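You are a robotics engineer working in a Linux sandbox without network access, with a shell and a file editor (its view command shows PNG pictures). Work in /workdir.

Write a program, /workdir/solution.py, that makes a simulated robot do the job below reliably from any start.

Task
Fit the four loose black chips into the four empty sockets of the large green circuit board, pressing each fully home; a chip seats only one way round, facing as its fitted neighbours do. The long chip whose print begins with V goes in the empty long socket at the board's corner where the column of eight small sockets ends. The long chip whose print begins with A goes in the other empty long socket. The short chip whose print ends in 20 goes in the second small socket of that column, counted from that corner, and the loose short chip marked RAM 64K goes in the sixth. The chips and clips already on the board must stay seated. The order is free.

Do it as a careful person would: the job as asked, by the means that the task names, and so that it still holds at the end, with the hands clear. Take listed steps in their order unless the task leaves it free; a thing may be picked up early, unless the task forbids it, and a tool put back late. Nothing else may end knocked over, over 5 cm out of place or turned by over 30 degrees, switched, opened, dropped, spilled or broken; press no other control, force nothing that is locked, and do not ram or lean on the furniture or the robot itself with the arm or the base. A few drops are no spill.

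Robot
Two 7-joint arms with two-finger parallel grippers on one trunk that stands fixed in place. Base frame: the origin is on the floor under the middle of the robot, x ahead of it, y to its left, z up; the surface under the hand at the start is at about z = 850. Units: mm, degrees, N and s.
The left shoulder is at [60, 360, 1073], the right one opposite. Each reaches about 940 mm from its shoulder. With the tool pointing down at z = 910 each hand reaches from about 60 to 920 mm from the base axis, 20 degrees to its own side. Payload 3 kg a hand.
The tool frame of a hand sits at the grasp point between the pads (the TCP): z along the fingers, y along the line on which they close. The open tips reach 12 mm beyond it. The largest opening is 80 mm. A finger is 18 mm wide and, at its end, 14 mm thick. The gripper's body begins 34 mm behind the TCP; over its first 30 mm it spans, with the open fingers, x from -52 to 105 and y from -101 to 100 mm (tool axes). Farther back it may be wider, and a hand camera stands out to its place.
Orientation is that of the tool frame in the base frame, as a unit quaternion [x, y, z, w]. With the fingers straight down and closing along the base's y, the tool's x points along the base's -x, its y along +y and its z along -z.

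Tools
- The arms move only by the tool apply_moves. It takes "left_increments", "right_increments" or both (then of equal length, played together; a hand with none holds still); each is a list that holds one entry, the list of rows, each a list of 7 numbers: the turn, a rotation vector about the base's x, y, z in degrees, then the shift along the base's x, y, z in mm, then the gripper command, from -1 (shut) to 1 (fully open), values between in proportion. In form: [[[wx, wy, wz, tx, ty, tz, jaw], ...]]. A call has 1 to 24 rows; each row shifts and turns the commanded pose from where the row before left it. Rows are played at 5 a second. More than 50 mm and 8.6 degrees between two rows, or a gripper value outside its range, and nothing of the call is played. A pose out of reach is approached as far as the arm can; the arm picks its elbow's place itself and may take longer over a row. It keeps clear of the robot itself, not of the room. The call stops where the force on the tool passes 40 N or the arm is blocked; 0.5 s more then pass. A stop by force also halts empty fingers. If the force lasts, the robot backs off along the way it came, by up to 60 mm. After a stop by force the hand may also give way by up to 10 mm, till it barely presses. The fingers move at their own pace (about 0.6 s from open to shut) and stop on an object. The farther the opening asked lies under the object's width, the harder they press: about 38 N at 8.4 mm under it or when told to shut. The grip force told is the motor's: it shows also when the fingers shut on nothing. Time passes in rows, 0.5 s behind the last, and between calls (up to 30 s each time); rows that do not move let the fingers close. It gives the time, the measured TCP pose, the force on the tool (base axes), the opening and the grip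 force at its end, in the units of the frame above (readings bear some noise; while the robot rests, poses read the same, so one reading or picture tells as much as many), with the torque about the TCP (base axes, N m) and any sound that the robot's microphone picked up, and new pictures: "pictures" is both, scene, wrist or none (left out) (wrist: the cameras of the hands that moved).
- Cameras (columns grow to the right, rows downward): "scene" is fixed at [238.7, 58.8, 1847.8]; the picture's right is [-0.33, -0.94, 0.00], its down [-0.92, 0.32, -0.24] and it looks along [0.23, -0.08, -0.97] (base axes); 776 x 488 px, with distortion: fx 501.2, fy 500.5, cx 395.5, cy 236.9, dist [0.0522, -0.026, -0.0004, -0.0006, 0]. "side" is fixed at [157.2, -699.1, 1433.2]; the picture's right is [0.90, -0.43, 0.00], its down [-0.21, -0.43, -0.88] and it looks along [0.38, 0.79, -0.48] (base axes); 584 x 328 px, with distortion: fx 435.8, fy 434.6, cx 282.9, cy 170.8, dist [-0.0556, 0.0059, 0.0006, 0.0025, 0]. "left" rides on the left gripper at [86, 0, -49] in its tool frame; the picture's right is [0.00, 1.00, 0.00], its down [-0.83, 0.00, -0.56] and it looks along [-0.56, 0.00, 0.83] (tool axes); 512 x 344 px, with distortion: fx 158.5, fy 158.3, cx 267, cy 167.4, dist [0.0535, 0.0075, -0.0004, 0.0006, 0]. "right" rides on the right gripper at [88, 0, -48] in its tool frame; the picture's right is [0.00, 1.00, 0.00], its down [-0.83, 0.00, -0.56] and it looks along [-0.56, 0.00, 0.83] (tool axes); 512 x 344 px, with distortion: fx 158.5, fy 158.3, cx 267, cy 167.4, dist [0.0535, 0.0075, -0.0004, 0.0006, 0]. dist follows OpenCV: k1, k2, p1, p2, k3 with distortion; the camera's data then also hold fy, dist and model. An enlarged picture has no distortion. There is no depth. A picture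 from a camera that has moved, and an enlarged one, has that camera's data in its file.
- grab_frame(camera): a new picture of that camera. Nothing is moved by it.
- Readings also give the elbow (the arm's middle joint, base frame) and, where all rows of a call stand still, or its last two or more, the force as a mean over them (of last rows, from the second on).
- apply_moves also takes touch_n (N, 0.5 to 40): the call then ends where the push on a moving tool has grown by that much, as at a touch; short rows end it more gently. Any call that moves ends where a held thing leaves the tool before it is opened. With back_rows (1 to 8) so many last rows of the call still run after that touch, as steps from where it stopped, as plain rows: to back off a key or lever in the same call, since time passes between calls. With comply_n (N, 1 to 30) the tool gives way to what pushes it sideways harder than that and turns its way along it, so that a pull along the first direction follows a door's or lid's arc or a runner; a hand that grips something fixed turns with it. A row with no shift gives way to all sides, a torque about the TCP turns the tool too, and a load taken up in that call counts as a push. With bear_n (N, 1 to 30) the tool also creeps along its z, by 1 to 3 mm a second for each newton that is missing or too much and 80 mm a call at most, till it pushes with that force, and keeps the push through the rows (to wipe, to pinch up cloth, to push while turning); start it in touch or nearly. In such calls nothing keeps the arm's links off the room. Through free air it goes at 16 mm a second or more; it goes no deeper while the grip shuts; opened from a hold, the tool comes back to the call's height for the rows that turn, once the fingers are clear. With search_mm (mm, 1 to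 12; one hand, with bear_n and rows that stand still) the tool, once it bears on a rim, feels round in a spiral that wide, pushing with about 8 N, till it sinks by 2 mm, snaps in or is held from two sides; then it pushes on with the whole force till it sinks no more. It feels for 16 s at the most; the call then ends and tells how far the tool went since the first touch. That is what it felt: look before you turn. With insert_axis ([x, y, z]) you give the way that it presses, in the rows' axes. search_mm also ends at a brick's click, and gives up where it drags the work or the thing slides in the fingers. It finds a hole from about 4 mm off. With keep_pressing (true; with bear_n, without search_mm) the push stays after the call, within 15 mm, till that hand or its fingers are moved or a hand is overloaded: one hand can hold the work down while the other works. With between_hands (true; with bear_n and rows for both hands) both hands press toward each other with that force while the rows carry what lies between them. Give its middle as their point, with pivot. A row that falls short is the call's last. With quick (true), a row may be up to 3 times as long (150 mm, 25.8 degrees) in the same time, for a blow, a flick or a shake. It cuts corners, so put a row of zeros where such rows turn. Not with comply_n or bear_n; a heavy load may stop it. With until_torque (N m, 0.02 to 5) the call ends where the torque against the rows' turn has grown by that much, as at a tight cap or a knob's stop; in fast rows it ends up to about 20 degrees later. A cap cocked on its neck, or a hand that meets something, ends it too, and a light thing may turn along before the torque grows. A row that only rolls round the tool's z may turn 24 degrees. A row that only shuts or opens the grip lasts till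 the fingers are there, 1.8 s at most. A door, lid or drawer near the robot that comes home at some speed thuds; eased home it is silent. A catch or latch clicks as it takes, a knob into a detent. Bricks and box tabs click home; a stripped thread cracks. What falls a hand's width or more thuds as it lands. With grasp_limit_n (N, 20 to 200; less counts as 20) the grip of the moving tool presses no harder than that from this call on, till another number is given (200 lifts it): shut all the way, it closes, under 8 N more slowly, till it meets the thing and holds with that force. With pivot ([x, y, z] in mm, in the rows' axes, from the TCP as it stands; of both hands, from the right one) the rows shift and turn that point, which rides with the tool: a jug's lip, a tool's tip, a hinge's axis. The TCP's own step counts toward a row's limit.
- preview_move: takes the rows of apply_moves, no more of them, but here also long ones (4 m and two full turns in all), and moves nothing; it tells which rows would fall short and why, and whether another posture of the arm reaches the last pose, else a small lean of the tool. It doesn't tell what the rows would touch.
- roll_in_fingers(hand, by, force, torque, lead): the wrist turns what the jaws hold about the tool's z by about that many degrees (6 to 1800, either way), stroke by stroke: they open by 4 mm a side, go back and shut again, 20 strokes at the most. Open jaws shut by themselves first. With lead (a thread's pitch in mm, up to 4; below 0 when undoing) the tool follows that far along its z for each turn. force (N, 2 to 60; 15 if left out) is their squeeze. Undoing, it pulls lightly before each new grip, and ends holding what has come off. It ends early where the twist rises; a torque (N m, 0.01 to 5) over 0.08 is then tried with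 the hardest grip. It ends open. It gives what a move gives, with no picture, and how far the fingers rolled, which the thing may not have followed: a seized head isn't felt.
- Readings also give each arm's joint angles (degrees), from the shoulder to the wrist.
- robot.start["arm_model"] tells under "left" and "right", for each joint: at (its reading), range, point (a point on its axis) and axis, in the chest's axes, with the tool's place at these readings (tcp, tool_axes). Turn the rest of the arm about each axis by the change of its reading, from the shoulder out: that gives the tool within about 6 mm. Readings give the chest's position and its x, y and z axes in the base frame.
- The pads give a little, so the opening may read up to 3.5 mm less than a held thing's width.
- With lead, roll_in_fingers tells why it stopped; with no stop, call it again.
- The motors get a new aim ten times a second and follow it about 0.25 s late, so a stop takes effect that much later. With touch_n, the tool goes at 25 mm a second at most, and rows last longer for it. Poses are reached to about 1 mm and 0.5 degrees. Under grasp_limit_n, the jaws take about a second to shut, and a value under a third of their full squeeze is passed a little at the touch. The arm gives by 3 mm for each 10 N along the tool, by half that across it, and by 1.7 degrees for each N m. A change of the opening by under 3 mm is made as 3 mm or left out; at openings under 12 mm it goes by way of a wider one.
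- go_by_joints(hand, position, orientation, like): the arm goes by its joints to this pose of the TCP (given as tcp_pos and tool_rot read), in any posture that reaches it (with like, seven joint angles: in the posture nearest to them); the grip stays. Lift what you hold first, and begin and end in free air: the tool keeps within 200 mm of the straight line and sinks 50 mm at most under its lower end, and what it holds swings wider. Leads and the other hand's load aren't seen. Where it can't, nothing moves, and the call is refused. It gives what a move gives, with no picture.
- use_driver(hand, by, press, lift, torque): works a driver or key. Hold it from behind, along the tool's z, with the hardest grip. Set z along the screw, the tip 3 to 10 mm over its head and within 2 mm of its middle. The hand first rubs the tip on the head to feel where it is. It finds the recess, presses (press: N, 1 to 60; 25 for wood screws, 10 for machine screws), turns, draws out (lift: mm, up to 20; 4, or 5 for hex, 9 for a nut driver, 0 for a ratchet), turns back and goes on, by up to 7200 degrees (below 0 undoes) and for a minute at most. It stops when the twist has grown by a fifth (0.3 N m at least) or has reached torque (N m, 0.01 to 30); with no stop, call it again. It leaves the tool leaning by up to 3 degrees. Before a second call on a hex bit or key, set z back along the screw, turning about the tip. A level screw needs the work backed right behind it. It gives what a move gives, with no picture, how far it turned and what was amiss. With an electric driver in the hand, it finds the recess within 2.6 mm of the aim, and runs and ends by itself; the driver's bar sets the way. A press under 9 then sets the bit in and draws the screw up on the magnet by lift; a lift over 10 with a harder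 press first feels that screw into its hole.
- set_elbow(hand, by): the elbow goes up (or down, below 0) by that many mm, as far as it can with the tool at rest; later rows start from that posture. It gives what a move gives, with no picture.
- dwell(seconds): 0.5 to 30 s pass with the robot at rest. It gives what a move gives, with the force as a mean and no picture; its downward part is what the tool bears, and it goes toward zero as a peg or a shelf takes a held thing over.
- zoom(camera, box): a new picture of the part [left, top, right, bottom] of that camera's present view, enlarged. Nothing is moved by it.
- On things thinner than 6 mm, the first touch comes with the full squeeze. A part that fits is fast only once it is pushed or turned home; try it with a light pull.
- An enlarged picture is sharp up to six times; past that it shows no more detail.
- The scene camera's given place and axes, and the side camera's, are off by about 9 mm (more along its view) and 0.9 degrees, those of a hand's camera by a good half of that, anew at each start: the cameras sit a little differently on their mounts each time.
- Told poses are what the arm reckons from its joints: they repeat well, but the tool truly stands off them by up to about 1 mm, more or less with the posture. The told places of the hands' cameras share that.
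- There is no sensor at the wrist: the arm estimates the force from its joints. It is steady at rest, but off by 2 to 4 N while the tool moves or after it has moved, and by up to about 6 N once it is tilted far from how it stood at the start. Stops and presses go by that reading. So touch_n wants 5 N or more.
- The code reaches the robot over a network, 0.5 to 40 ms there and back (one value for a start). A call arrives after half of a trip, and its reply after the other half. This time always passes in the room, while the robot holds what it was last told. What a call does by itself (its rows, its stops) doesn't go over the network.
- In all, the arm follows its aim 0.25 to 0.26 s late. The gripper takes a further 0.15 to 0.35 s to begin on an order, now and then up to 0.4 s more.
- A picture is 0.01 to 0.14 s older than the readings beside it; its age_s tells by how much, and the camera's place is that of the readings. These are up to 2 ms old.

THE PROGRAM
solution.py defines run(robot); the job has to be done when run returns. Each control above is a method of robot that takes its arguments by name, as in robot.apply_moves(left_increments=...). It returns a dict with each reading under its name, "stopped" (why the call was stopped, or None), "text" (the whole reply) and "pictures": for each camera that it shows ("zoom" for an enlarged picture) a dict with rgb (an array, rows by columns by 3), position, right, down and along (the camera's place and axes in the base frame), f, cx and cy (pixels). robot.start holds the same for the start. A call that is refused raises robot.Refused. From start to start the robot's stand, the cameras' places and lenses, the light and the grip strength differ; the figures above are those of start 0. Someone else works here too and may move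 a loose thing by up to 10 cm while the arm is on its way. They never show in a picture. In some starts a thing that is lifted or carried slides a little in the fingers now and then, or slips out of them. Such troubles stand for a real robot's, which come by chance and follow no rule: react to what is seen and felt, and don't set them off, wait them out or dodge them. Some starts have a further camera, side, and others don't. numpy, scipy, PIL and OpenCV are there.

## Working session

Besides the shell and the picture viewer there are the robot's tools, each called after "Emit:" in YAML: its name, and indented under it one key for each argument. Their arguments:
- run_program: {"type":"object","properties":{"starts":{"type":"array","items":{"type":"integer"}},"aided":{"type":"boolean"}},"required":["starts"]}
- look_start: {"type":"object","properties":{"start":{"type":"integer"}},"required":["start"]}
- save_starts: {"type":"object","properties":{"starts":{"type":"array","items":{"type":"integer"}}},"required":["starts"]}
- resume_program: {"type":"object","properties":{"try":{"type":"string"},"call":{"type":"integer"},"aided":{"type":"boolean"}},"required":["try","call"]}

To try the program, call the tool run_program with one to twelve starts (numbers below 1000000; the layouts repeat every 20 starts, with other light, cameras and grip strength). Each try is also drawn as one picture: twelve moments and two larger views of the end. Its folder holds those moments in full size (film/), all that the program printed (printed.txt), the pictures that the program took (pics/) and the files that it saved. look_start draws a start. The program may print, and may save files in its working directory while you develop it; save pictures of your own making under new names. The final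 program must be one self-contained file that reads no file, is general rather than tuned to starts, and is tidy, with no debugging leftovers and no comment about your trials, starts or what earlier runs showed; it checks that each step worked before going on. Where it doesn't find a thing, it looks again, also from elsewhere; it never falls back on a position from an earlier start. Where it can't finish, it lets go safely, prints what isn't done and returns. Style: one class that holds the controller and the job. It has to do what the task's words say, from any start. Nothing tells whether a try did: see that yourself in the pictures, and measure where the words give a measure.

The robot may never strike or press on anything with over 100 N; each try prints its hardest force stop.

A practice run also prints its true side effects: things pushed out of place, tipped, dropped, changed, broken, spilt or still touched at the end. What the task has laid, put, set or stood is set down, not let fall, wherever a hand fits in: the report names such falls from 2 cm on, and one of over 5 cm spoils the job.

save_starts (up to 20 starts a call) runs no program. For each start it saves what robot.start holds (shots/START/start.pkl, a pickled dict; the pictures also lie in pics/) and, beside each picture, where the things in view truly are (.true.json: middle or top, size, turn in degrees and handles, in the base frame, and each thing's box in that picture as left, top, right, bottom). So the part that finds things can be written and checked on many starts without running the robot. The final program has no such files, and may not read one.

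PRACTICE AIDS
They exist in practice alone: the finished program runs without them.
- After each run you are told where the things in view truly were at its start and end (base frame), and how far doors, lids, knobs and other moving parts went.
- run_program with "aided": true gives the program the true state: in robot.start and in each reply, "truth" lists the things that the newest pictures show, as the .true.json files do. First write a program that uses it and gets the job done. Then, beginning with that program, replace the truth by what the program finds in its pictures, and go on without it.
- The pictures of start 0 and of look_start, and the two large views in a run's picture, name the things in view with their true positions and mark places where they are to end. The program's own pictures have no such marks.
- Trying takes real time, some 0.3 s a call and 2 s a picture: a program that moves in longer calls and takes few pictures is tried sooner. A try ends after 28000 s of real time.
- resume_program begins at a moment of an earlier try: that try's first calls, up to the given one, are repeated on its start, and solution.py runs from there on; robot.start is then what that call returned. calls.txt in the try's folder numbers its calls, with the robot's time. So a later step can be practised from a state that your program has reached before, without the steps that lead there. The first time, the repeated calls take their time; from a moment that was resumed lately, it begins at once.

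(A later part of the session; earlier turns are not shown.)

```bash
cd /workdir && cat dev/core.py
```

```text
"""Fit four loose DIP chips into the four empty sockets of a circuit board.

Each hand camera is calibrated on its own finger pads. Chips and sockets are found by their rows of pins and then
measured by fitting an edge model to enlarged pictures. A chip is set on its socket and pressed home with the shut
fingers till it snaps in. Poses are 4 x 4 matrices in the base frame (mm, degrees). The frame of a chip or socket sits
in the middle of its top, with x along its length toward the notch and z up.
"""
from contextlib import suppress
from itertools import combinations, product
from types import SimpleNamespace

import cv2
import numpy as np
from numpy.linalg import inv, norm
from scipy.ndimage import map_coordinates
from scipy.optimize import least_squares
from scipy.spatial.transform import Rotation

# Packages: pins a side; half sizes of the top; half spans of the pins and of the socket's contacts; depths under the
# top of the pins' shoulders, of the body's underside and of the pins' tips; the place of the pin-1 dot; whether it is
# gripped across or by its ends, and how deep; how high over the parts on the board it arrives at its socket; how far
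# over the socket the fingertips clear the parts around it; how far askew it may stand there when it is pressed.
LONG = SimpleNamespace(pins=20, length=25.62, width=6.72, span=7.73, contacts=7.49, shoulder=1.62, body=3.74,
                       height=7.2, dot=(22.4, 4.4), across=True, grip=4.6, approach=9.0, room=1.5, askew=4.0)
SHORT = SimpleNamespace(pins=8, length=9.6, width=3.0, span=4.06, contacts=3.85, shoulder=1.37, body=3.3,
                        height=6.8, dot=(7.2, 1.8), across=False, grip=3.6, approach=4.0, room=5.2, askew=7.0)

# The pitch of the pins, and how high a chip's top is over that of its socket, or at least over that of a chip under it.
PITCH, SEATED, STACKED = 2.54, 4.0, 4.5

# The chips of the job: what the print says, the package, and whether a line ends with that text or begins with it.
MARKS = {"V": (LONG, False), "20": (SHORT, True), "64K": (SHORT, True), "A": (LONG, False)}

# Gripper, in the tool frame: the fingertips; the black pad's face toward the camera, its upper edge and its thickness;
# the corners of fingers and body that come lowest when the hand leans.
TIP, PAD_FACE, PAD_EDGE, PAD_THICKNESS = 12.2, 8.75, -5.6, 9.45
PROFILE = [(-52, 0, -29), (-PAD_FACE, 0, TIP), (PAD_FACE, 0, TIP), (105, 0, -29)]
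TOUCH_FORCE, PRESS_FORCE = 6, 28
SIDE = {"left": 1, "right": -1}
DOWN = np.diag([-1.0, 1.0, -1.0, 1.0])

# Rough heights of the bench and of the parts on the board, and a height at which a hand passes over everything.
BENCH, BOARD, CLEAR = 850.0, 862.0, 960.0


def pose(position=(0, 0, 0), yaw=0.0):
    """A level pose."""
    return offset([*position, 0, 0, yaw])


def offset(vector):
    """The transform for a shift and a rotation vector."""
    matrix = np.eye(4)
    matrix[:3, 3] = vector[:3]
    matrix[:3, :3] = Rotation.from_rotvec(vector[3:], degrees=True).as_matrix()
    return matrix


def raised(matrix, by):
    return pose((0, 0, by)) @ matrix


def leaned(angle):
    """A turn about the y axis."""
    return offset([0, 0, 0, 0, angle, 0])


def rolled(angle):
    """A turn about the x axis."""
    return offset([0, 0, 0, angle, 0, 0])


def turn_of(matrix):
    return Rotation.from_matrix(matrix[:3, :3]).as_rotvec(degrees=True)


def yaw_of(matrix):
    return np.degrees(np.arctan2(matrix[1, 0], matrix[0, 0]))


def tilt_of(matrix):
    return np.degrees(np.arctan2(norm(matrix[:2, 2]), matrix[2, 2]))


def righting(matrix):
    """The lean that sets a pose upright; from its back, by the way round in which the hand can lean farther."""
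    return wrap(-np.degrees(np.arctan2(matrix[0, 2], matrix[2, 2])) - 60) + 60


def level(matrix):
    return pose(matrix[:3, 3], yaw_of(matrix))


def apart(first, second):
    """The distance between two poses as seen from above."""
    return norm(first[:2, 3] - second[:2, 3])


def wrap(angle, period=360.0):
    return (angle + period / 2) % period - period / 2


def transform(matrix, points):
    return np.asarray(points, float) @ matrix[:3, :3].T + matrix[:3, 3]


def grid(*axes):
    """All combinations of the given values, one a row."""
    return np.stack(np.meshgrid(*axes, indexing="ij"), -1).reshape(-1, len(axes))


def spread(reach, step):
    count = int(round(reach / step))
    return np.arange(-count, count + 1) * step


def solid(kind):
    """Points that fill the box around a chip and its pins, about two to a square mm of each face."""
    halves = (kind.length, kind.contacts, kind.height / 2)
    return grid(*[np.linspace(-half, half, int(3 * half)) for half in halves]) - (0, 0, kind.height / 2)


class ChipFitter:
    """The controller of both arms and the job that it does. One hand works while the other is parked."""

    def __init__(self, robot):
        self.robot = robot
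        self.state = robot.start
        self.hand = "left"
        self.opening = 80.0
        self.snaps = 0
        self.lens = robot.start["pictures"]
        self.mount = {hand: inv(self.tool(hand)) @ self.camera_pose(self.lens[hand]) for hand in SIDE}
        self.board = None
        self.areas = []
        self.free_place = None
        self.stray = None  # how far from its last known place a lost chip is sought
        self.tasks = {mark: SimpleNamespace(mark=mark, kind=kind, chip=None, socket=None, last_place=None,
                                            failed_grips=[], failed_presses=0, done=False)
                      for mark, (kind, _) in MARKS.items()}

    # ---------------------------------------------------------------- motion

    def tool(self, hand=None):
        hand = hand or self.hand
        matrix = pose(self.state[hand + "_tcp_pos"])
        matrix[:3, :3] = Rotation.from_quat(self.state[hand + "_tool_rot"]).as_matrix()
        return matrix

    def width(self):
        return self.state[self.hand + "_grip_width"]

    def holding(self):
        return self.opening == 0 and self.width() > 3

    def wrist_yaw(self, yaw, period=360.0):
        """Of the headings that differ from yaw by whole periods, the easiest one, kept within the wrist's range."""
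        easy = -45 * SIDE[self.hand]
        return easy + np.clip(wrap(yaw - easy, period), -110, 110)

    def play(self, steps, **options):
        """Play steps of turn and shift, counting chips that snap in against those that pop out; tell if all ran."""
        rows = [[*map(float, step), float(self.opening / 40 - 1)] for step in steps]
        for first in range(0, len(rows), 24):
            self.state = self.robot.apply_moves(**{self.hand + "_increments": [rows[first:first + 24]]}, **options)
            heard = self.state.get("heard") or ""
            self.snaps += heard.count("snap") - heard.count("pop")
            if self.state["stopped"]:
                return False
        return True

    def move(self, *goals, step=40.0, rest=1, **options):
        """Go straight through tool poses, by at most step mm a row; tell whether the hand reached the last one."""
        steps = []
        for start, goal in zip((self.tool(), *goals), goals):
            turn = self.wrist_yaw(yaw_of(goal @ DOWN)) - self.wrist_yaw(yaw_of(start @ DOWN))
            lean = turn_of(inv(pose(yaw=turn) @ start) @ goal)
            shift = goal[:3, 3] - start[:3, 3]
            count = int(max(norm(shift) / step, (abs(turn) + norm(lean)) / 8)) + 1
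            way = [pose(yaw=turn * part) @ start @ offset([0, 0, 0, *lean * part])
                   for part in np.linspace(0, 1, count + 1)]
            steps += [[*turn_of(after @ inv(before)), *shift / count] for before, after in zip(way, way[1:])]
        return self.play(steps + [[0] * 6] * rest, **options) and norm((self.tool() - goals[-1])[:3, 3]) < 12

    def lower(self, goal, step=1.0, force=TOUCH_FORCE):
        """Go slowly toward a tool pose till the hand is there or meets the force."""
        return self.move(goal, step=step, rest=0, touch_n=force)

    def travel(self, goal):
        """Go to a tool pose by a way that passes over everything on the bench."""
        over = [raised(end, max(CLEAR - end[2, 3], 0)) for end in (self.tool(), goal)]
        return self.move(*over, goal, rest=2)

    def set_jaws(self, opening):
        self.opening = opening
        self.play([[0] * 6] * 2)

    def park(self, yaw=0):
        self.travel(pose((450, SIDE[self.hand] * 420, 1100), yaw) @ DOWN)

    def choose_hand(self, frame):
        """Work with the left hand unless the place lies clearly to the right."""
        hand = "left" if frame[1, 3] > -50 else "right"
        if hand != self.hand:
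            self.park()
            self.hand = hand

    # ---------------------------------------------------------------- pictures

    @staticmethod
    def camera_pose(picture):
        matrix = pose(picture["position"])
        axes = np.stack([picture["right"], picture["down"], picture["along"]], 1)
        matrix[:3, :3] = Rotation.from_matrix(axes).as_matrix()
        return matrix

    def make_view(self, picture, camera):
        gray = picture["rgb"].astype(np.float32).mean(2)
        return SimpleNamespace(rgb=picture["rgb"], gray=gray, smooth=cv2.GaussianBlur(gray, (0, 0), 1.0),
                               f=picture["f"], centre=np.array([picture["cx"], picture["cy"]]),
                               camera=camera, tool=self.tool(), width=self.width())

    def look(self, frame, reach):
        """An enlarged picture, by the hand's camera, of a box with the given half sizes around a frame."""
        lens, camera = self.lens[self.hand], self.tool() @ self.mount[self.hand]
        corners = transform(inv(camera) @ frame, grid(*[(-half, half) for half in reach]))
        flat = corners[:, :2] / np.maximum(corners[:, 2:], 1)
        square = (flat ** 2).sum(1, keepdims=True)
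        pixels = flat * (1 + lens["dist"][0] * square + lens["dist"][1] * square ** 2) * lens["f"]
        full = np.array(lens["rgb"].shape[1::-1])
        size = full * np.clip((np.ptp(pixels, axis=0) / full).max(), 1 / 6, 1)
        corner = np.clip((pixels.min(0) + pixels.max(0) - size) / 2 + (lens["cx"], lens["cy"]), 0, full - size)
        box = [int(round(value)) for value in (*corner, *corner + size)]
        return self.make_view(self.robot.zoom(camera=self.hand, box=box)["pictures"]["zoom"], camera)

    def scan(self, middle, reach):
        """A sharp picture of a wide level area, joined from enlarged ones, as if the camera looked straight down."""
        half, scale = np.array([45, 66]), 0.3
        counts = np.ceil(np.array(reach) / half).astype(int)
        xs, ys = ((2 * np.arange(count) + 1 - count) * size for count, size in zip(counts, half))

        def tile(x, y):
            frame = pose(middle + (x, y, 0))
            view = self.look(frame, (*half + 1, 0))
            return self.plan_view(view, view.rgb, frame, half, scale)[:-1, :-1]

        rgb = np.vstack([np.hstack([tile(x, y) for x in xs]) for y in ys])[::-1].copy()
        eye = (self.tool() @ self.mount[self.hand])[:3, 3]
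        column, row = ((eye - middle)[:2] + counts * half) / scale
        picture = {"rgb": rgb, "f": (eye - middle)[2] / scale, "cx": column, "cy": len(rgb) - 1 - row}
        return self.make_view(picture, pose(eye, 180) @ DOWN)

    @staticmethod
    def project(view, frame, points):
        points = transform(inv(view.camera) @ frame, points)
        return view.centre + view.f * points[..., :2] / points[..., 2:]

    def plan_view(self, view, image, frame, reach, scale):
        """The image laid on a frame's xy plane: x grows along the columns and y along the rows."""
        x, y = np.meshgrid(spread(reach[0], scale), spread(reach[1], scale))
        pixels = self.project(view, frame, np.stack([x, y, np.zeros_like(x)], -1)).astype(np.float32)
        return cv2.remap(image, pixels, None, cv2.INTER_LINEAR)

    # ---------------------------------------------------------------- edge models

    @staticmethod
    def make_model(groups, body=None):
        """Join groups of (sign, normal, edges). The sign tells which side of the edges is brighter; 0 is either."""
        return SimpleNamespace(edges=np.array([edge for _, _, edges in groups for edge in edges], float),
                               group=np.repeat(np.arange(len(groups)), [len(edges) for _, _, edges in groups]),
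                               sign=np.array([group[0] for group in groups]),
                               normal=np.array([group[1] for group in groups], float), body=body)

    @staticmethod
    def pieces(start, end, count):
        points = np.linspace(start, end, count + 1)
        return list(zip(points, points[1:]))

    def pad_model(self, width):
        x, inner, outer, top = PAD_FACE, width / 2 + 1.5, width / 2 + PAD_THICKNESS, PAD_EDGE
        edges = (self.pieces((x, -outer, top + 0.5), (x, -outer, 8.5), 7)
                 + self.pieces((x, outer, 8.5), (x, outer, top + 0.5), 7)
                 + self.pieces((x, outer - 2.2, top), (x, inner, top), 4)
                 + self.pieces((x, -inner, top), (x, 2.2 - outer, top), 4))
        return self.make_model([(-1, (1, 0, 0), edges)])

    def socket_model(self, kind):
        square = np.array([(-1, -1, 0), (-1, 1, 0), (1, 1, 0), (1, -1, 0), (-1, -1, 0)]) * (0.7, 0.61, 0)
        contacts = grid((np.arange(kind.pins) - (kind.pins - 1) / 2) * PITCH, (-kind.contacts, kind.contacts), [0])
        edges = [contact + square[side:side + 2] for contact in contacts for side in range(4)]
        return self.make_model([(1, (0, 0, 1), edges)])

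    def chip_model(self, kind):
        pins = (np.arange(kind.pins) - (kind.pins - 1) / 2) * PITCH
        y, end, half = kind.span, kind.length, kind.width - 0.2
        top, under, tip = -kind.shoulder, -kind.body, -kind.height

        def flanks(size, start, stop):
            return [edge for x in pins for edge in (((x - size, *start), (x - size, *stop)),
                                                    ((x + size, *stop), (x + size, *start)))]

        def rims(size, z):
            return [((x - size, y, z), (x + size, y, z)) for x in pins]

        def side_edge(z):
            return self.pieces((1 - end, kind.width, z), (end - 1, kind.width, z), kind.pins)

        def end_edge(z):
            return self.pieces((end, half, z), (end, -half, z), kind.pins // 2)

        shoulders = flanks(0.78, (y - 0.7, top), (y, top))
        legs = flanks(0.3, (y, tip + 2.7), (y, tip)) + rims(0.3, tip)
        steps = flanks(0.35, (y - 0.3, tip), (y, tip)) + flanks(0.82, (y - 0.3, tip + 3), (y, tip + 3))
        ahead, out, up = np.eye(3)
        one_side = [(1, up, shoulders), (0, up, rims(0.78, top)), (0, up, side_edge(0)), (0, up, end_edge(0)),
                    (1, out, flanks(0.78, (y, top), (y, top - 1))), (0, out, legs), (0, ahead, end_edge(under)),
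                    (0, -out, legs), (-1, -up, steps), (0, -up, side_edge(under)), (0, -up, end_edge(under))]
        flip = np.array([-1, -1, 1])
        other_side = [(sign, flip * normal, flip * np.array(edges)) for sign, normal, edges in one_side]
        body = ((0.05 - end, 0.05 - kind.width, under + 0.02), (end - 0.05, kind.width - 0.05, -0.02))
        return self.make_model(one_side + other_side, body)

    @staticmethod
    def hidden(points, eye, box):
        """Which of the points a box hides from the eye."""
        low, high = ((np.array(corner) - points) / (eye - points + 1e-9) for corner in box)
        return np.maximum(np.minimum(low, high).max(1), 0) < np.maximum(low, high).min(1)

    def visible(self, view, model, frame):
        """The part of a chip's model that neither its body nor the fingers hide."""
        if model.body is None:
            return model
        middles, eye = model.edges.mean(1), (inv(frame) @ view.camera)[:3, 3]
        keep = ((eye - middles) * model.normal[model.group]).sum(1) > 0.35 * norm(eye - middles, axis=1)
        keep &= ~self.hidden(middles, eye, model.body)
        middles, eye = transform(inv(view.tool) @ frame, middles), (inv(view.tool) @ view.camera)[:3, 3]
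        for side in (1, -1):
            finger = ((-PAD_FACE, side * view.width / 2, -30), (PAD_FACE, side * (view.width / 2 + 15), TIP))
            keep &= ~self.hidden(middles, eye, finger)
        return SimpleNamespace(**{**vars(model), "edges": model.edges[keep], "group": model.group[keep]})

    def outline(self, view, model, frame):
        """The ends of the model's edges in the picture, and their normals."""
        ends = self.project(view, frame, model.edges)
        along = ends[:, 1] - ends[:, 0]
        return ends, along[:, ::-1] * (-1, 1) / norm(along, axis=1, keepdims=True)

    def align(self, view, model, frames, shifts):
        """Of all the frames, each moved by all the shifts, the pose whose edges agree best with the picture."""
        to_camera = inv(view.camera)
        blur = max(1.0, 0.15 * view.f / (to_camera @ frames[0])[2, 3])
        image = np.log(cv2.GaussianBlur(view.gray, (0, 0), blur) + 8)
        slopes = [np.pad(slope[1:-1, 1:-1] * 20 * blur, 1) for slope in np.gradient(image)]
        moved = (shifts @ to_camera[:3, :3].T).astype(np.float32)
        best = []
        for frame in frames:
            shown = self.visible(view, model, frame)
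            members = np.eye(len(model.sign), dtype=np.float32)[shown.group]
            normals = self.outline(view, shown, frame)[1].astype(np.float32)
            middles = transform(to_camera @ frame, shown.edges.mean(1)).astype(np.float32)
            x, y, z = (moved[:, None, axis] + middles[:, axis] for axis in range(3))
            column = np.clip(x / z * view.f + float(view.centre[0] + 0.5), 0, image.shape[1] - 1).astype(np.int32)
            row = np.clip(y / z * view.f + float(view.centre[1] + 0.5), 0, image.shape[0] - 1).astype(np.int32)
            sums = np.tanh(slopes[1][row, column] * normals[:, 0] + slopes[0][row, column] * normals[:, 1]) @ members
            scores = np.where(model.sign == 0, abs(sums), sums * model.sign).sum(1)
            best.append((scores.max(), pose(shifts[scores.argmax()]) @ frame))
        return max(best, key=lambda entry: entry[0])[1]

    def find_edges(self, view, model, frame, reach):
        """For each edge of the model: where it is in the picture, its normal, and how clearly it shows."""
        ends, normals = self.outline(view, model, frame)
        across = spread(reach + 0.75, 0.25)
        points = np.linspace(ends[:, 0], ends[:, 1], 9)[1:-1, :, None] + normals[:, None] * across[:, None]
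        values = map_coordinates(view.smooth, [points[..., 1], points[..., 0]], order=1, mode="nearest").mean(0)
        across, rise = across[3:-3], values[:, 6:] - values[:, :-6]
        contrast = np.tanh(8 * rise / (values[:, 6:] + values[:, :-6] + 10)) @ np.exp(-(across / 2) ** 2)
        seen = np.sign(np.bincount(model.group, contrast, len(model.sign)))
        rise = rise * np.where(model.sign == 0, seen, model.sign)[model.group, None]
        peak, at = rise.max(1), across[rise.argmax(1)]
        mass = np.maximum(rise - 0.7 * peak[:, None], 0) * (abs(across - at[:, None]) < 2)
        places = ends.mean(1) + normals * (mass @ across / (mass.sum(1) + 1e-9))[:, None]
        inside = ((places > 3) & (places < np.array(view.gray.shape[::-1]) - 4)).all(1) & (abs(at) < reach)
        length = np.minimum(norm(ends[:, 1] - ends[:, 0], axis=1), 20)
        return places, normals, inside * np.clip(peak / 3, 0, 1) * np.sqrt(length / 10)

    def edge_errors(self, view, model, frame, found):
        places, normals, _ = found
        return ((self.project(view, frame, model.edges).mean(1) - places) * normals).sum(1)

    def refine(self, view, model, frame, play):
        """Fit the pose, whose six parts may vary by about play; also give the share of edges that then agree."""
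        model, change, play = self.visible(view, model, frame), np.zeros(6), np.array(play, float)
        if len(model.edges) < 12:
            return frame, 0.0
        for reach in (4.0, 3.0, 2.5):
            found = self.find_edges(view, model, frame @ offset(change), reach)
            change = least_squares(
                lambda v: np.r_[self.edge_errors(view, model, frame @ offset(v), found) * found[2] / 0.4, v / play],
                change, loss="soft_l1", x_scale=play).x
        frame = frame @ offset(change)
        return frame, np.mean((found[2] > 0.2) & (abs(self.edge_errors(view, model, frame, found)) < 0.9))

    # ---------------------------------------------------------------- finding and reading

    def pin_rows(self, view, planes, reach, kinds=(LONG, SHORT), paired=True):
        """Chips and sockets, or else single rows of pins, as rows of bright spots along the x axis of some plane."""
        scale, found = PITCH / 4, []
        blur = max(0.4, 0.25 * view.f / norm(planes[0][:3, 3] - view.camera[:3, 3]))
        image = np.log(cv2.GaussianBlur(view.gray, (0, 0), blur) + 8)
        for plane in planes:
            plan = self.plan_view(view, image, plane, (reach, reach), scale)
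            spots = np.clip((plan - np.maximum(np.roll(plan, 2, 1), np.roll(plan, -2, 1))) / 0.15, -0.5, None)
            spots = np.tanh(np.maximum(spots, np.roll(spots, -1, 0)))
            for kind in kinds:
                last, half = 2 * (kind.pins - 1), round(kind.contacts / scale) if paired else 0
                row = sum(np.roll(spots, step, 1) for step in range(-last, last + 1, 4))
                row -= sum(np.maximum(np.roll(spots, step, 1), 0) for step in (-last - 4, last + 4))
                score = np.minimum(np.roll(row, half, 0), np.roll(row, -half, 0)) / kind.pins
                for i, j in np.argwhere((score > 0.45) & (score == cv2.dilate(score, np.ones((7, 21))))):
                    place = plane @ pose([(j - len(plan) // 2) * scale, (i + 0.5 - len(plan) // 2) * scale, 0])
                    found.append(SimpleNamespace(kind=kind, pose=place, score=score[i, j]))
        found = self.distinct(found)
        for item in found:
            floor = self.plan_view(view, view.rgb, item.pose, (item.kind.length - 4, item.kind.width - 2), 0.5)
            item.empty = paired and self.greenness(floor).mean() > 0.12
        return found

    @staticmethod
    def distinct(found):
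        """The finds, best first, without those that lie on a better one."""
        kept, places = [], np.array([item.pose[:3, 3] for item in found])
        scores = np.array([item.score for item in found])
        while scores.any():
            kept.append(found[scores.argmax()])
            near = abs(transform(inv(kept[-1].pose), places)[:, :2]) < (kept[-1].kind.length, kept[-1].kind.width)
            scores[near.all(1)] = 0
        return kept

    @staticmethod
    def greenness(rgb):
        red, green, blue = np.moveaxis(rgb.astype(np.float32), -1, 0)
        return (green - np.maximum(red, 0.8 * blue)) / (green + 8)

    @staticmethod
    def detail(gray):
        """The fine pattern of a picture, whatever its brightness."""
        image = np.log(gray + 8)
        return cv2.GaussianBlur(image, (0, 0), 0.8) - cv2.GaussianBlur(image, (0, 0), 4)

    def new_patches(self, area, view, kind):
        """The frames of the patches, about as long as a chip, that were not there in the area's first scan."""
        def energy(image):
            return cv2.GaussianBlur(image ** 2, (0, 0), 4)

        scale, patches = 0.6, []
        old, new = (self.detail(self.plan_view(scan, scan.smooth, area.pose, area.reach, scale))
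                    for scan in (area.first, view))
        unlike = energy(new - old)
        for shift in grid(spread(7, 1), spread(7, 1)):
            unlike = np.minimum(unlike, energy(new - np.roll(old, shift, (0, 1))))
        old, new = energy(old), energy(new)
        fresh = (unlike - np.maximum(old - new, 0) / 2 > 0.25 * (old + new + 0.005)).astype(np.uint8)
        fresh = cv2.morphologyEx(fresh, cv2.MORPH_CLOSE, cv2.getStructuringElement(cv2.MORPH_ELLIPSE, (19, 19)))
        for contour in cv2.findContours(fresh, cv2.RETR_EXTERNAL, cv2.CHAIN_APPROX_SIMPLE)[0]:
            middle, size, _ = cv2.minAreaRect(contour)
            if -5 < max(size) * scale / 2 - kind.length < 12 and min(size) * scale > kind.width:
                moments = cv2.moments(contour)
                yaw = np.degrees(np.arctan2(2 * moments["mu11"], moments["mu20"] - moments["mu02"])) / 2
                patches.append(area.pose @ pose((*np.array(middle) * scale - area.reach, 0), yaw))
        return patches

    @staticmethod
    def ray_shifts(view, frame, sideways, depth, step):
        """Shifts of a frame across and along the camera's line of sight to it."""
        ray = frame[:3, 3] - view.camera[:3, 3]
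        axes = np.linalg.svd(ray[None])[2]
        return grid(spread(depth, 3 * step), spread(sideways, step), spread(sideways, step)) @ axes

    def notch_sign(self, view, kind, frame):
        """Above 0 where the pin-1 dot and the notch lie toward the frame's +x, below 0 for the other end."""
        image, marks = np.log(view.smooth + 8), []
        for end in (frame, frame @ pose(yaw=180)):
            dot = self.plan_view(view, image, end @ pose([*kind.dot, 0]), (0.8, 0.8), 0.1)
            notch = self.plan_view(view, image, end @ pose([kind.length - 0.9, 0, 0]), (0.4, 0.5), 0.1)
            marks.append(2 * dot.std() + np.median(dot) - notch.mean())
        return marks[0] - marks[1]

    def print_lines(self, chip):
        """The lines of print in a close picture of a chip's top, each cut to its ink, in both ways of reading."""
        reach = (min(chip.kind.length - 3.2, 9), chip.kind.width - 0.4, 0)
        view = self.look(chip.pose, reach)
        top = cv2.GaussianBlur(self.plan_view(view, view.gray, chip.pose, reach, 0.05)[::-1], (0, 0), 1.0)
        top = cv2.morphologyEx(top, cv2.MORPH_TOPHAT, np.ones((25, 25)))
        ink = (top > (np.median(top) + np.percentile(top, 99)) / 2).astype(np.uint8)
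        inked = np.diff(np.r_[0, ink.sum(1) > 0.15 * ink.sum(1).max(), 0])
        lines = []
        for first, last in zip(np.flatnonzero(inked > 0), np.flatnonzero(inked < 0)):
            columns = np.flatnonzero(ink[first:last].sum(0) > 2)
            if last - first >= 15 and len(columns) > 30:
                line = top[first:last, columns[0]:columns[-1] + 1]
                lines += [line, line[::-1, ::-1]]
        return lines

    @staticmethod
    def likeness(lines, text, at_end):
        """How well some line begins, or ends, with the text."""
        glyphs = np.zeros((120, 80 * len(text) + 40), np.uint8)
        cv2.putText(glyphs, text, (20, 90), cv2.FONT_HERSHEY_SIMPLEX, 3, 255, 12)
        left, top, width, height = cv2.boundingRect(glyphs)
        glyphs = glyphs[top:top + height, left:left + width].astype(np.float32)
        best = 0.0
        for line in lines:
            for squeeze in np.arange(0.6, 1.15, 0.02):
                size = int(squeeze * len(line) * width / height)
                if size <= line.shape[1]:
                    pair = (line[:, -size:] if at_end else line[:, :size],
                            cv2.resize(glyphs, (size, len(line)), interpolation=cv2.INTER_AREA))
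                    seen, drawn = (cv2.GaussianBlur(part, (0, 0), len(line) / 16).ravel() for part in pair)
                    best = max(best, np.corrcoef(seen, drawn)[0, 1])
        return best
```

```bash
cd /workdir && head -c 29000 dev/job.py
```

```text
    # ---------------------------------------------------------------- measuring

    def calibrate(self):
        """Correct the camera's place on the hand by where it sees the finger pads; tell whether they were clear."""
        for doubt, step in ((18, 0.4), (1, 0.2)):
            view = self.look(self.tool() @ pose((PAD_FACE, 0, 0)), (0, 24 + doubt, 10))
            model = self.pad_model(view.width)
            pads = self.align(view, model, [view.tool], self.ray_shifts(view, view.tool, doubt, doubt, step))
            pads, quality = self.refine(view, model, pads, (9, 9, 9, 0.3, 0.01, 0.3))
            if quality < 0.6:
                return False
            self.mount[self.hand] = inv(pads) @ view.camera
        return True

    def stance(self, frame, across):
        """The level frame at a chip or socket that heads the easier of the two ways in which the hand can grip."""
        return pose(frame[:3, 3], self.wrist_yaw(yaw_of(frame) + (0 if across else 90), 180))

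    def hover(self, stance, behind):
        """Bring the hand's camera close over a frame and that far behind it."""
        self.travel(stance @ pose((-behind, 0, 112) - (DOWN @ self.mount[self.hand])[:3, 3]) @ DOWN)

    def fit(self, view, thing, guess):
        """The pose of a chip or empty socket near a guess, and the share of its edges that agree with the picture."""
        kind = thing.kind
        model = self.socket_model(kind) if thing.empty else self.chip_model(kind)
        play = (2, 2, 2, 0.3, 0.3, 2) if thing.empty else (2, 2, 2, 2, 2, 2)
        frames = [guess @ pose(yaw=yaw) for yaw in spread(72, 12) / kind.length]
        frame = self.align(view, model, frames, self.ray_shifts(view, guess, 1.25, 3.75, 0.25))
        frame = self.refine(view, model, frame, play)[0]
        frame = self.align(view, model, [frame], np.outer(spread(kind.length / 2, PITCH), frame[:3, 0]))
        return self.refine(view, model, frame, play)

    def locate(self, thing, doubt=0):
        """Measure a chip or empty socket within doubt mm of its supposed place; give the picture if it is there."""
        kind, sink = thing.kind, 0 if thing.empty else thing.kind.shoulder
        view = self.look(thing.pose, (kind.length + doubt + 2, kind.span + doubt + 2, 4))
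        guesses = [thing.pose]
        if doubt:
            planes = [level(thing.pose) @ pose((0, 0, -sink), yaw) for yaw in spread(8, 2)]
            finds = self.pin_rows(view, planes, kind.length + doubt + 6, [kind])
            guesses += [raised(find.pose, sink) for find in finds if apart(find.pose, thing.pose) < doubt][:2]
        frame, quality = max((self.fit(view, thing, guess) for guess in guesses), key=lambda entry: entry[1])
        if quality < 0.6:
            return None
        thing.pose = frame
        return view

    def support(self, view, model, frame):
        """How many more of a model's edges agree with a picture than would by chance."""
        frame = self.align(view, model, [frame], self.ray_shifts(view, frame, 1.5, 1.5, 0.25))
        frame, quality = self.refine(view, model, frame, (1, 1, 1, 2, 1, 1))
        return (quality - 0.4) * len(self.visible(view, model, frame).edges)

    def single_rows(self, view, kind, patch):
        """The clearest single rows of pins at a patch, level ones and sloping ones."""
        step, flat, sloping = 25 / kind.length, [], []
        for slope in spread(28, 4):
            planes = [patch @ pose((0, 0, rise), yaw) @ leaned(slope)
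                      for rise, yaw in grid(spread(12, 2), spread(12 * step, step))]
            rows = self.pin_rows(view, planes, kind.length + 14, [kind], paired=False)
            (sloping if slope else flat).extend(row for row in rows if apart(row.pose, patch) < kind.span + 10)
        return flat[:3] + sorted(sloping, key=lambda row: -row.score)[:5 if kind is LONG else 15]

    def possible_poses(self, kind, patch, standpoints):
        """The poses, likeliest first, in which a chip may lie at a patch: upright, tilted, on its side or its back."""
        model, views, fits = self.chip_model(kind), [], []
        for behind in standpoints:
            self.hover(self.stance(patch, False), behind)
            views.append(self.look(patch, (kind.length + 8, kind.span + 10, 6)))
        sides_up = np.array_split(np.arange(-30, 211, 3 if kind is LONG else 5), 3)
        for row, rolls in product(self.single_rows(views[0], kind, patch), sides_up):
            frames = [row.pose @ pose(yaw=yaw) @ leaned(slope) @ rolled(roll) @ pose((0, -kind.span, 2))
                      for yaw, slope, roll in grid((0, 180), spread(2, 2), rolls)]
            guess = self.align(views[0], model, frames, self.ray_shifts(views[0], row.pose, 2.4, 4.8, 0.4))
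            frame, quality = self.fit(views[0], row, guess)
            floor = BOARD - 5 if self.on_board(frame, -kind.length) else BENCH
            if quality > 0.5 and transform(frame, solid(kind))[:, 2].min() > floor - 3.5:
                support = [self.support(view, model, frame) / kind.pins for view in views]
                if min(support) > 0.3 and sum(support) > 3.5:
                    fits.append((sum(support), frame))
        poses = []
        for _, frame in sorted(fits, key=lambda entry: -entry[0]):
            if all(apart(frame, other) > 3 or abs(tilt_of(frame) - tilt_of(other)) > 30 for other in poses):
                poses.append(frame)
        return poses

    def examine(self, chip):
        """Look at an upright chip from close above to measure it and see how it faces; tell if that worked."""
        for behind in (20, 45):
            self.hover(self.stance(chip.pose, chip.kind.across), behind)
            seen = SimpleNamespace(**vars(chip))
            view = self.locate(seen, 6)
            sign = self.notch_sign(view, seen.kind, seen.pose) if view else 0
            if abs(sign) > 0.3:
                chip.pose = seen.pose @ pose(yaw=0 if sign > 0 else 180)
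                return True
        return False

    def identify(self, chip):
        """Examine a loose chip and hand it to the task that names its print; tell whether the print was clear."""
        if not self.examine(chip) or self.is_known(chip):
            return False
        lines = self.print_lines(chip)
        (other, _), (best, mark) = sorted((self.likeness(lines, mark, at_end), mark)
                                          for mark, (kind, at_end) in MARKS.items() if kind is chip.kind)
        if best < max(0.45, other + 0.1):
            return False
        self.tasks[mark].chip = chip
        return True

    def measure_hold(self, chip):
        """Measure how a chip sits in the fingers; tell whether that is deep and straight enough to fit it."""
        kind, model, tool = chip.kind, self.chip_model(chip.kind), self.tool()
        view = self.look(raised(tool @ chip.hold, -4), (kind.length + 3, kind.span + 3, 7))
        middle = pose(chip.hold[:3, 3])
        frames = [tool @ middle @ leaned(lean) @ inv(middle) @ chip.hold
                  for lean in spread(6, 0.5 if kind is LONG else 1.5)]
        shifts = grid(spread(1.2, 0.2), spread(0.8, 0.2), np.arange(-2, 5, 0.2)) @ tool[:3, :3].T
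        fits = [self.refine(view, model, self.align(view, model, part, shifts), (2, 2, 2, 3, 3, 1))
                for part in np.array_split(frames, 3)]
        frame, quality = max(fits, key=lambda entry: entry[1])
        if quality < 0.5:
            return False
        chip.hold = inv(tool) @ frame
        return chip.hold[2, 3] < TIP - 1 and tilt_of(frame) < 5

    # ---------------------------------------------------------------- the board

    def green_outline(self, view):
        """The frame and the half sizes of the largest green thing in a picture, if that is large enough."""
        green = (self.greenness(cv2.GaussianBlur(view.rgb, (0, 0), 1.5)) > 0.12).astype(np.uint8)
        gap = int(16 * view.f / (view.camera[2, 3] - BOARD)) | 1
        green = cv2.morphologyEx(green, cv2.MORPH_CLOSE, np.ones((gap, gap)))
        patches = cv2.findContours(green, cv2.RETR_EXTERNAL, cv2.CHAIN_APPROX_SIMPLE)[0]
        if not patches:
            return None
        flat = (max(patches, key=cv2.contourArea)[:, 0] - view.centre) / view.f
        rays = flat @ view.camera[:3, :2].T + view.camera[:3, 2]
        points = view.camera[:2, 3] + rays[:, :2] * (BOARD - view.camera[2, 3]) / rays[:, 2:]
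        middle, size, yaw = cv2.minAreaRect(points.astype(np.float32))
        if min(size) < 120:
            return None
        return SimpleNamespace(pose=pose((*middle, BOARD), yaw), half=np.array(size) / 2)

    def scan_area(self, area):
        """Scan an area, each time from the same place; the first scan is kept to be compared with later ones."""
        self.choose_hand(area.pose)
        self.travel(area.pose @ pose((30 + area.aside[0], area.aside[1], 230)) @ leaned(15) @ DOWN)
        view = self.scan(area.pose[:3, 3], area.reach)
        area.first = area.first or view
        return view

    def bench_areas(self):
        """Areas that cover the bench within reach twice over, starting with the one in front of the board."""
        front = self.board.pose[0, 3] - abs(self.board.pose[0, :2]) @ self.board.half - 160
        steps = sorted((step for step in grid(spread(4, 1), spread(2, 1)) if step.sum() % 2 == 0), key=norm)
        return [SimpleNamespace(pose=pose((x, y, BENCH + 6)), reach=np.array([135, 198]), aside=(0, 0), first=None)
                for x, y in np.array(steps) * (100, 165) + (front, 0) if 200 < x < 780]

    @staticmethod
    def find_column(parts):
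        """The eight small sockets, filled or not, that stand side by side at even steps."""
        short = [part for part in parts if part.kind is SHORT and part.score > 0.6]
        places = np.array([part.pose[:2, 3] for part in short])
        best, column = 6.4, None
        for first, last in combinations(short, 2):
            along, across = abs((inv(first.pose) @ last.pose)[:2, 3])
            if along < 10 and 10.5 < across / 7 < 16:
                gaps = np.linspace(first.pose[:2, 3], last.pose[:2, 3], 8)[:, None] - places
                gaps = norm(gaps @ first.pose[:2, :2] / (7, 3.5), axis=2)
                members = [short[index] for index in gaps.argmin(1)]
                score = sum(member.score for member in members)
                if gaps.min(1).max() < 1 and score > best:
                    best, column = score, members
        return column

    @staticmethod
    def name_sockets(column, long):
        """For each mark its socket, with the nearest fitted chips of its kind."""
        _, corner, way = min((apart(part.pose, column[::way][0].pose), index, way)
                             for index, part in enumerate(long) for way in (1, -1))
        others = [part for part in long if part.empty and part is not long[corner]]
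        sockets = dict(zip(MARKS, [long[corner], column[::way][1], column[::way][5], *others]))
        for socket in sockets.values():
            fitted = [part for part in (long if socket.kind is LONG else column)
                      if all(part is not other for other in sockets.values())]
            socket.neighbours = sorted(fitted, key=lambda part: apart(part.pose, socket.pose))[:3]
        return sockets

    def survey_board(self):
        """Find the board and the sockets still to be filled; tell whether that worked."""
        for camera, aside in (("scene", (0, 0)), ("scene", (-25, 50)), ("left", (15, -50)), ("right", (-50, 0))):
            self.park()
            picture = self.robot.grab_frame(camera=camera)["pictures"][camera]
            rough = self.green_outline(self.make_view(picture, self.camera_pose(picture)))
            if not rough:
                continue
            area = SimpleNamespace(pose=pose(rough.pose[:3, 3]), reach=abs(rough.pose[:2, :2]) @ rough.half + 60,
                                   aside=aside, first=None)
            view = self.scan_area(area)
            board = self.green_outline(view) or rough
            planes = [board.pose @ pose(yaw=yaw) for yaw in grid(spread(5, 1), (0, 90)).sum(1)]
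            parts = self.pin_rows(view, planes, board.half.max() + 20)
            column, long = self.find_column(parts), [part for part in parts if part.kind is LONG and part.score > 0.75]
            sockets = self.name_sockets(column, long) if column and long else {}
            if all(task.mark in sockets for task in self.open_tasks()):
                self.board, board.parts = board, column + long
                self.areas = [area, *self.bench_areas()]
                for task in self.open_tasks():
                    task.socket = sockets[task.mark]
                    task.socket.empty, task.socket.faced = True, False
                return True
        return False

    def follow_board(self, part, before):
        """Shift the board and its other parts by as much as a part was found to lie off its supposed place."""
        shift = pose((*(part.pose - before)[:2, 3], 0))
        for other in (self.board, *self.board.parts):
            if other is not part:
                other.pose = shift @ other.pose

    def measure_socket(self, socket):
        """Measure an empty socket and find how it faces; tell whether that worked."""
        self.choose_hand(socket.pose)
        before = socket.pose
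        for place in ((30, 0, 48), (50, 0, 65)):
            self.travel(self.stance(before, socket.kind.across) @ pose(place) @ DOWN)
            if self.locate(socket, 6):
                socket.pose = level(socket.pose)
                self.follow_board(socket, before)
                socket.faced = socket.faced or self.face_socket(socket)
                return socket.faced
        return False

    def face_socket(self, socket):
        """Turn a socket's frame to face as most of its fitted neighbours do; tell whether they showed a way."""
        votes = 0
        for neighbour in socket.neighbours:
            if abs(votes) < 2 and self.examine(neighbour):
                votes += np.sign(neighbour.pose[:3, 0] @ socket.pose[:3, 0])
        socket.pose = socket.pose @ pose(yaw=180 if votes < 0 else 0)
        return votes != 0

    def on_board(self, frame, margin=12):
        return (abs((inv(self.board.pose) @ frame)[:2, 3]) < self.board.half + margin).all()

    def in_the_open(self, frame):
        """Whether a place is so far from the board that the hand can lean there as it likes."""
        return not self.on_board(frame, 110)

    def way_off_board(self, frame):
        """The direction from a place on the board to its nearest edge, and how far it is till clear of that edge."""
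        place = (inv(self.board.pose) @ frame)[:2, 3]
        gaps = self.board.half + 25 - abs(place)
        axis = gaps.argmin()
        return self.board.pose[:3, axis] * np.sign(place[axis]), gaps[axis]

    # ---------------------------------------------------------------- looking for the loose chips

    def open_tasks(self):
        return [task for task in self.tasks.values() if not task.done]

    def known_chips(self):
        """The chips that are fitted on the board, and the loose ones whose places are known."""
        return ([part for part in self.board.parts if not part.empty]
                + [task.chip for task in self.open_tasks() if task.chip])

    def is_known(self, chip):
        return any(other.kind is chip.kind and apart(other.pose, chip.pose) < 5
                   and chip.pose[2, 3] < other.pose[2, 3] + STACKED
                   and abs(wrap(yaw_of(other.pose) - yaw_of(chip.pose), 180)) < 7 for other in self.known_chips())

    @staticmethod
    def lose(task, place):
        """Note that a task's chip has to be looked for again, starting from a place."""
        task.chip, task.last_place = None, pose((*place[:2, 3], BENCH + 6), yaw_of(place))

    def inspect(self, task, patch):
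        """Look closely at a patch. An upright chip there is read; a tumbled one is taken for the one that was lost."""
        self.choose_hand(task.socket.pose)
        for frame in self.possible_poses(task.kind, patch, (60, 5)) or self.possible_poses(task.kind, patch, (0, 100)):
            opposed = frame[:3, 0] @ task.socket.pose[:3, 0] < 0
            chip = SimpleNamespace(kind=task.kind, pose=frame @ pose(yaw=180 if opposed else 0), empty=False)
            if self.is_known(chip):
                continue
            if tilt_of(frame) < 20 and self.identify(chip):
                return
            if tilt_of(chip.pose) >= (10 if self.on_board(frame) else 20) and not self.is_known(chip):
                task.chip = chip
                return

    def search_area(self, task, area, inspected):
        """Read the chips that stand in an area, off the board; for a lost one, inspect where it may have fallen."""
        view = self.scan_area(area)
        finds = self.pin_rows(view, [area.pose @ pose(yaw=yaw) for yaw in range(0, 180, 2)], norm(area.reach))
        finds = [find for find in finds if find.score > 0.6 and not (find.empty or self.on_board(find.pose))][:8]
        for find in finds:
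            if not self.is_known(find) and any(one.kind is find.kind and not one.chip for one in self.open_tasks()):
                self.identify(find)
        if task.chip or task.last_place is None:
            return
        patches = sorted(self.new_patches(area, view, task.kind), key=lambda patch: apart(patch, task.last_place))
        patches += [find.pose for find in finds if find.kind is task.kind and not self.is_known(find)]
        for patch in [patch for patch in patches if apart(patch, task.last_place) < self.stray] + [task.last_place]:
            if not task.chip and all(apart(patch, place) > 3 for place in inspected):
                inspected.append(patch)
                self.inspect(task, patch)

    def find_chip(self, task):
        """Look for a task's chip where it was last, then in areas farther and farther off; tell whether it is found."""
        place, inspected = self.areas[1].pose if task.last_place is None else task.last_place, []

        def remoteness(area):
            return norm(np.maximum(abs(place - area.pose)[:2, 3] - area.reach + 50, 0)) + (0 if area.first else 100)

        for area in sorted(self.areas, key=remoteness):
            if not task.chip:
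                self.search_area(task, area, inspected)
        return task.chip is not None

    # ---------------------------------------------------------------- handling

    @staticmethod
    def rate_grip(grip, faces, obstacles):
        """How well the pads cover two faces of a chip, and how well the fingers keep off the points around it."""
        faces = [transform(inv(grip), face) for face in faces]
        cover = min(((abs(face[:, 0]) < PAD_FACE) & (face[:, 2] < TIP - 0.7)).sum() for face in faces) / 2
        half = abs(faces[0][:, 1]).max()
        x, y, z = transform(inv(grip), obstacles).T
        gap = np.max([abs(x) - PAD_FACE, z - TIP, half - 1.5 - abs(y), abs(y) - half - 18], axis=0).min(initial=1.5)
        return min(cover, 20) + 6 * gap if gap > 0.3 and cover > 3 else -np.inf

    def obstacles(self, chip):
        """Measure the other chips around a chip, which may also lie on one of them, and give points that fill them."""
        points = [np.empty((0, 3))]
        for other in self.known_chips():
            before = other.pose
            if other is not chip and apart(before, chip.pose) < chip.kind.length + other.kind.length + 15:
                if self.locate(other, 4) and other.pose[2, 3] > before[2, 3] + STACKED:
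                    other.pose = before
                points.append(transform(other.pose, solid(other.kind)))
        return np.vstack(points)

    def attitudes(self, chip, across):
        """The ways to hold the hand over a chip, each as its turn, its lean and how much speaks against it.

        Over the board the hand had better slant outward, away from the tall parts. On the open bench it leans against
        the roll of a tumbled chip, which can then be laid down more nearly upright.
        """
        heading = pose(yaw=yaw_of(self.stance(chip.pose, across)))
        if self.on_board(chip.pose):
            axis = np.cross((0, 0, 1), self.way_off_board(chip.pose)[0])
            return [(offset([0, 0, 0, *slant * axis]) @ heading, lean, 0.1 * abs(lean) + (0 if slant else 7))
                    for slant, lean in grid((5, 0), spread(16, 8))]
        tumbled = tilt_of(chip.pose) > 45 and self.in_the_open(chip.pose)
        return [(heading, np.clip(-righting(inv(heading) @ chip.pose), -20, 35) if tumbled else 0, 0)]

    def plan_grip(self, task):
        """The best tool pose to grip a chip, with whether it grips across and whether other chips leave room for it."""
        chip, kind, obstacles, options = task.chip, task.kind, self.obstacles(task.chip), []
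        failed = [grip for grip in task.failed_grips if apart(grip.chip, chip.pose) < 6]
        points = solid(kind)
        body = transform(chip.pose, points)
        middle, floor = pose(body.mean(0)), max(body[:, 2].min(), BOARD - 5 if self.on_board(chip.pose) else 0)
        for across in (False, True) if tilt_of(chip.pose) < 25 else (False,):
            axis = points[:, int(across)]
            faces = body[axis == axis.min()], body[axis == axis.max()]
            for (turn, lean, cost), slide, rise in product(self.attitudes(chip, across), spread(kind.length + 4, 1),
                                                           (0, -1.5, 1, 2)):
                grip = middle @ turn @ pose((slide, 0, 0)) @ leaned(lean) @ pose((0, 0, TIP)) @ DOWN
                depth = max(middle[2, 3] + kind.height / 2 - kind.grip + rise, floor + 1.5)
                grip = raised(grip, depth - transform(grip, PROFILE)[:, 2].min())
                cost += 0.2 * abs(slide) + abs(rise) + 3 * (across != kind.across)
                cost += sum(14 if old.lean == lean else 8 for old in failed
                            if old.across == across and apart(old.pose, grip) < 15)
                options.append((self.rate_grip(grip, faces, obstacles) - cost, grip, across, lean))
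        score, grip, across, lean = max(options, key=lambda option: option[0])
        return SimpleNamespace(pose=grip, across=across, lean=lean, chip=chip.pose, room=score > -np.inf)

    def comes_free(self):
        """Lift what is gripped a little, and tell whether the board and its chips stayed behind; else put it back."""
        start, reach = self.tool(), (25, 40, 0)
        floor = pose((*transform(start, (10, 0, TIP))[:2], BOARD - 3), yaw_of(start))
        before = self.look(floor, reach)
        self.move(raised(start, 5), step=2)
        after = self.look(floor, reach)
        patterns = [self.detail(self.plan_view(view, view.smooth, plane, reach, 0.5)).ravel()
                    for view, plane in ((before, floor), (after, floor), (after, after.tool @ inv(start) @ floor))]
        _, stayed, followed = np.corrcoef(patterns)[0]
        if self.snaps < 0 or followed > stayed + 0.35:
            self.lower(raised(start, -20), force=PRESS_FORCE if self.snaps < 0 else TOUCH_FORCE)
            return False
        return True

    def pick(self, chip, grip):
        """Grip a chip and lift it, unless the grip makes it snap into its socket; tell whether it is held."""
        size, tight = 2 * (chip.kind.contacts if grip.across else chip.kind.length), self.on_board(chip.pose)
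        self.opening = size + (8 if tight else 14)
        self.travel(raised(grip.pose, 14))
        self.lower(grip.pose, step=2.5)
        if not tight and tilt_of(chip.pose) < 12:
            self.locate(chip)
        chip.hold = inv(self.tool()) @ chip.pose
        chip.hold[1, 3] -= transform(chip.hold, (0, 0, -chip.kind.height / 2))[1]
        if norm((self.tool() - grip.pose)[:3, 3]) > 3:
            return False
        self.set_jaws(0)
        if abs(self.width() - size) > 3.5 or self.snaps > 0 or tight and not self.comes_free():
            self.let_go()
            return False
        return self.carry(chip, self.tool(), step=8)

    @staticmethod
    def at_height(chip, tool, height):
        """The tool pose, raised or lowered till the lowest point of the hand and its chip is at a height."""
        points = np.vstack([PROFILE, transform(chip.hold, solid(chip.kind))])
        return raised(tool, height - transform(tool, points)[:, 2].min())

    def carry(self, chip, *goals, step=18, over=9):
        """Take the held chip through tool poses, just over the parts on the board; tell whether it is still held.

        Where the hand is stopped or the grip gives, the fingers feel for the chip and set it down if it is there.
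        """
        width = self.width()
        arrived = self.move(*[self.at_height(chip, goal, BOARD + over) for goal in goals], step=step, rest=2)
        if not arrived or self.width() < width - 3:
            self.set_jaws(0)
            self.set_down(chip)
        return self.holding()

    def set_down(self, chip):
        if self.holding():
            self.lower(self.at_height(chip, self.tool(), BENCH - 3), step=1.5)
            self.let_go()

    def let_go(self):
        self.set_jaws(self.width() + 5)
        self.move(raised(self.tool(), 20), step=8, rest=0)

    def lay_down(self, task):
        """Set the held chip on a free place, as nearly upright and facing like its socket as the hand allows."""
        chip = task.chip
        attitude = leaned(np.clip(righting(DOWN @ chip.hold), -20, 55)) @ DOWN
        yaw = self.wrist_yaw(yaw_of(task.socket.pose) - yaw_of(attitude @ chip.hold))
        way = [pose(self.free_place[:3, 3], yaw) @ attitude]
        if self.on_board(self.tool()):
            outward, gap = self.way_off_board(self.tool())
            way.insert(0, pose(outward * gap) @ self.tool())
        self.carry(chip, *way)
        self.set_down(chip)

    def set_on_socket(self, task):
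        """Bring the held chip in from the nearest edge of the board and set it on its socket; tell if it is there."""
        chip, socket = task.chip, task.socket
        if not self.measure_hold(chip):
            return False
        goal = socket.pose @ inv(chip.hold)
        if abs(wrap(yaw_of(goal @ DOWN) - yaw_of(self.stance(socket.pose, task.kind.across)))) > 45:
            return False
        outward, gap = self.way_off_board(socket.pose)
        entry = pose(outward * gap) @ goal
        abreast = pose(outward * max((entry - self.tool())[:3, 3] @ outward, 0)) @ self.tool()
        if not (self.carry(chip, abreast, entry) and self.measure_hold(chip)):
            return False
        seen = SimpleNamespace(**vars(socket))
        if not self.locate(seen):
            return False
        if apart(seen.pose, socket.pose) > PITCH / 2:
            socket.pose = level(seen.pose)
        goal = socket.pose @ inv(chip.hold)
        goal[2, 3] = socket.pose[2, 3] + task.kind.room + TIP
        if not self.carry(chip, goal, over=task.kind.approach):
            return False
        self.move(raised(goal, 3), step=3)
        self.lower(goal)
        self.let_go()
        chip.pose = raised(socket.pose, SEATED)
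        return True

    def bring(self, task, grip, direct):
        """Pick a chip up and set it on its socket, or else on a free place, where it has to be found again."""
        chip = task.chip
        if self.pick(chip, grip):
            task.failed_grips = []
            if self.free_place is None or direct and grip.across == task.kind.across and self.in_the_open(chip.pose):
                self.free_place = chip.pose
            if direct and self.set_on_socket(task):
                self.examine(chip)
                return
            if self.holding():
                self.lay_down(task)
        else:
            task.failed_grips.append(grip)
        if self.snaps <= 0 or not self.examine(chip):
            self.lose(task, self.tool() @ chip.hold)

    @staticmethod
    def in_socket(task, slack=1):
        """Whether the chip stands in its socket the right way round, and truly enough to be eased home."""
        error = inv(raised(task.socket.pose, SEATED)) @ task.chip.pose
        return max(norm(error[:2, 3]) / 4, abs(error[2, 3]) / 2, norm(turn_of(error)) / task.kind.askew) < slack

    def press(self, task):
        """Press the chip home with an edge of the shut fingers, which spares its neighbours; tell if it snapped in.

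        A chip that stands off the middle of its socket is first stroked lightly toward it.
        """
        self.opening = 0
        heading = yaw_of(self.stance(task.socket.pose, task.kind.across))
        miss = (task.socket.pose - task.chip.pose)[:3, 3] * (1, 1, 0)
        stroke = 4 * miss / norm(miss) if norm(miss) > 2 else np.zeros(3)
        for along in (0, 0.4, -0.4):
            middle = transform(task.chip.pose, (along * task.kind.length, 0, 0))
            edge = pose(middle - stroke / 2, heading) @ leaned(7) @ pose((-PAD_FACE, 0, TI
```

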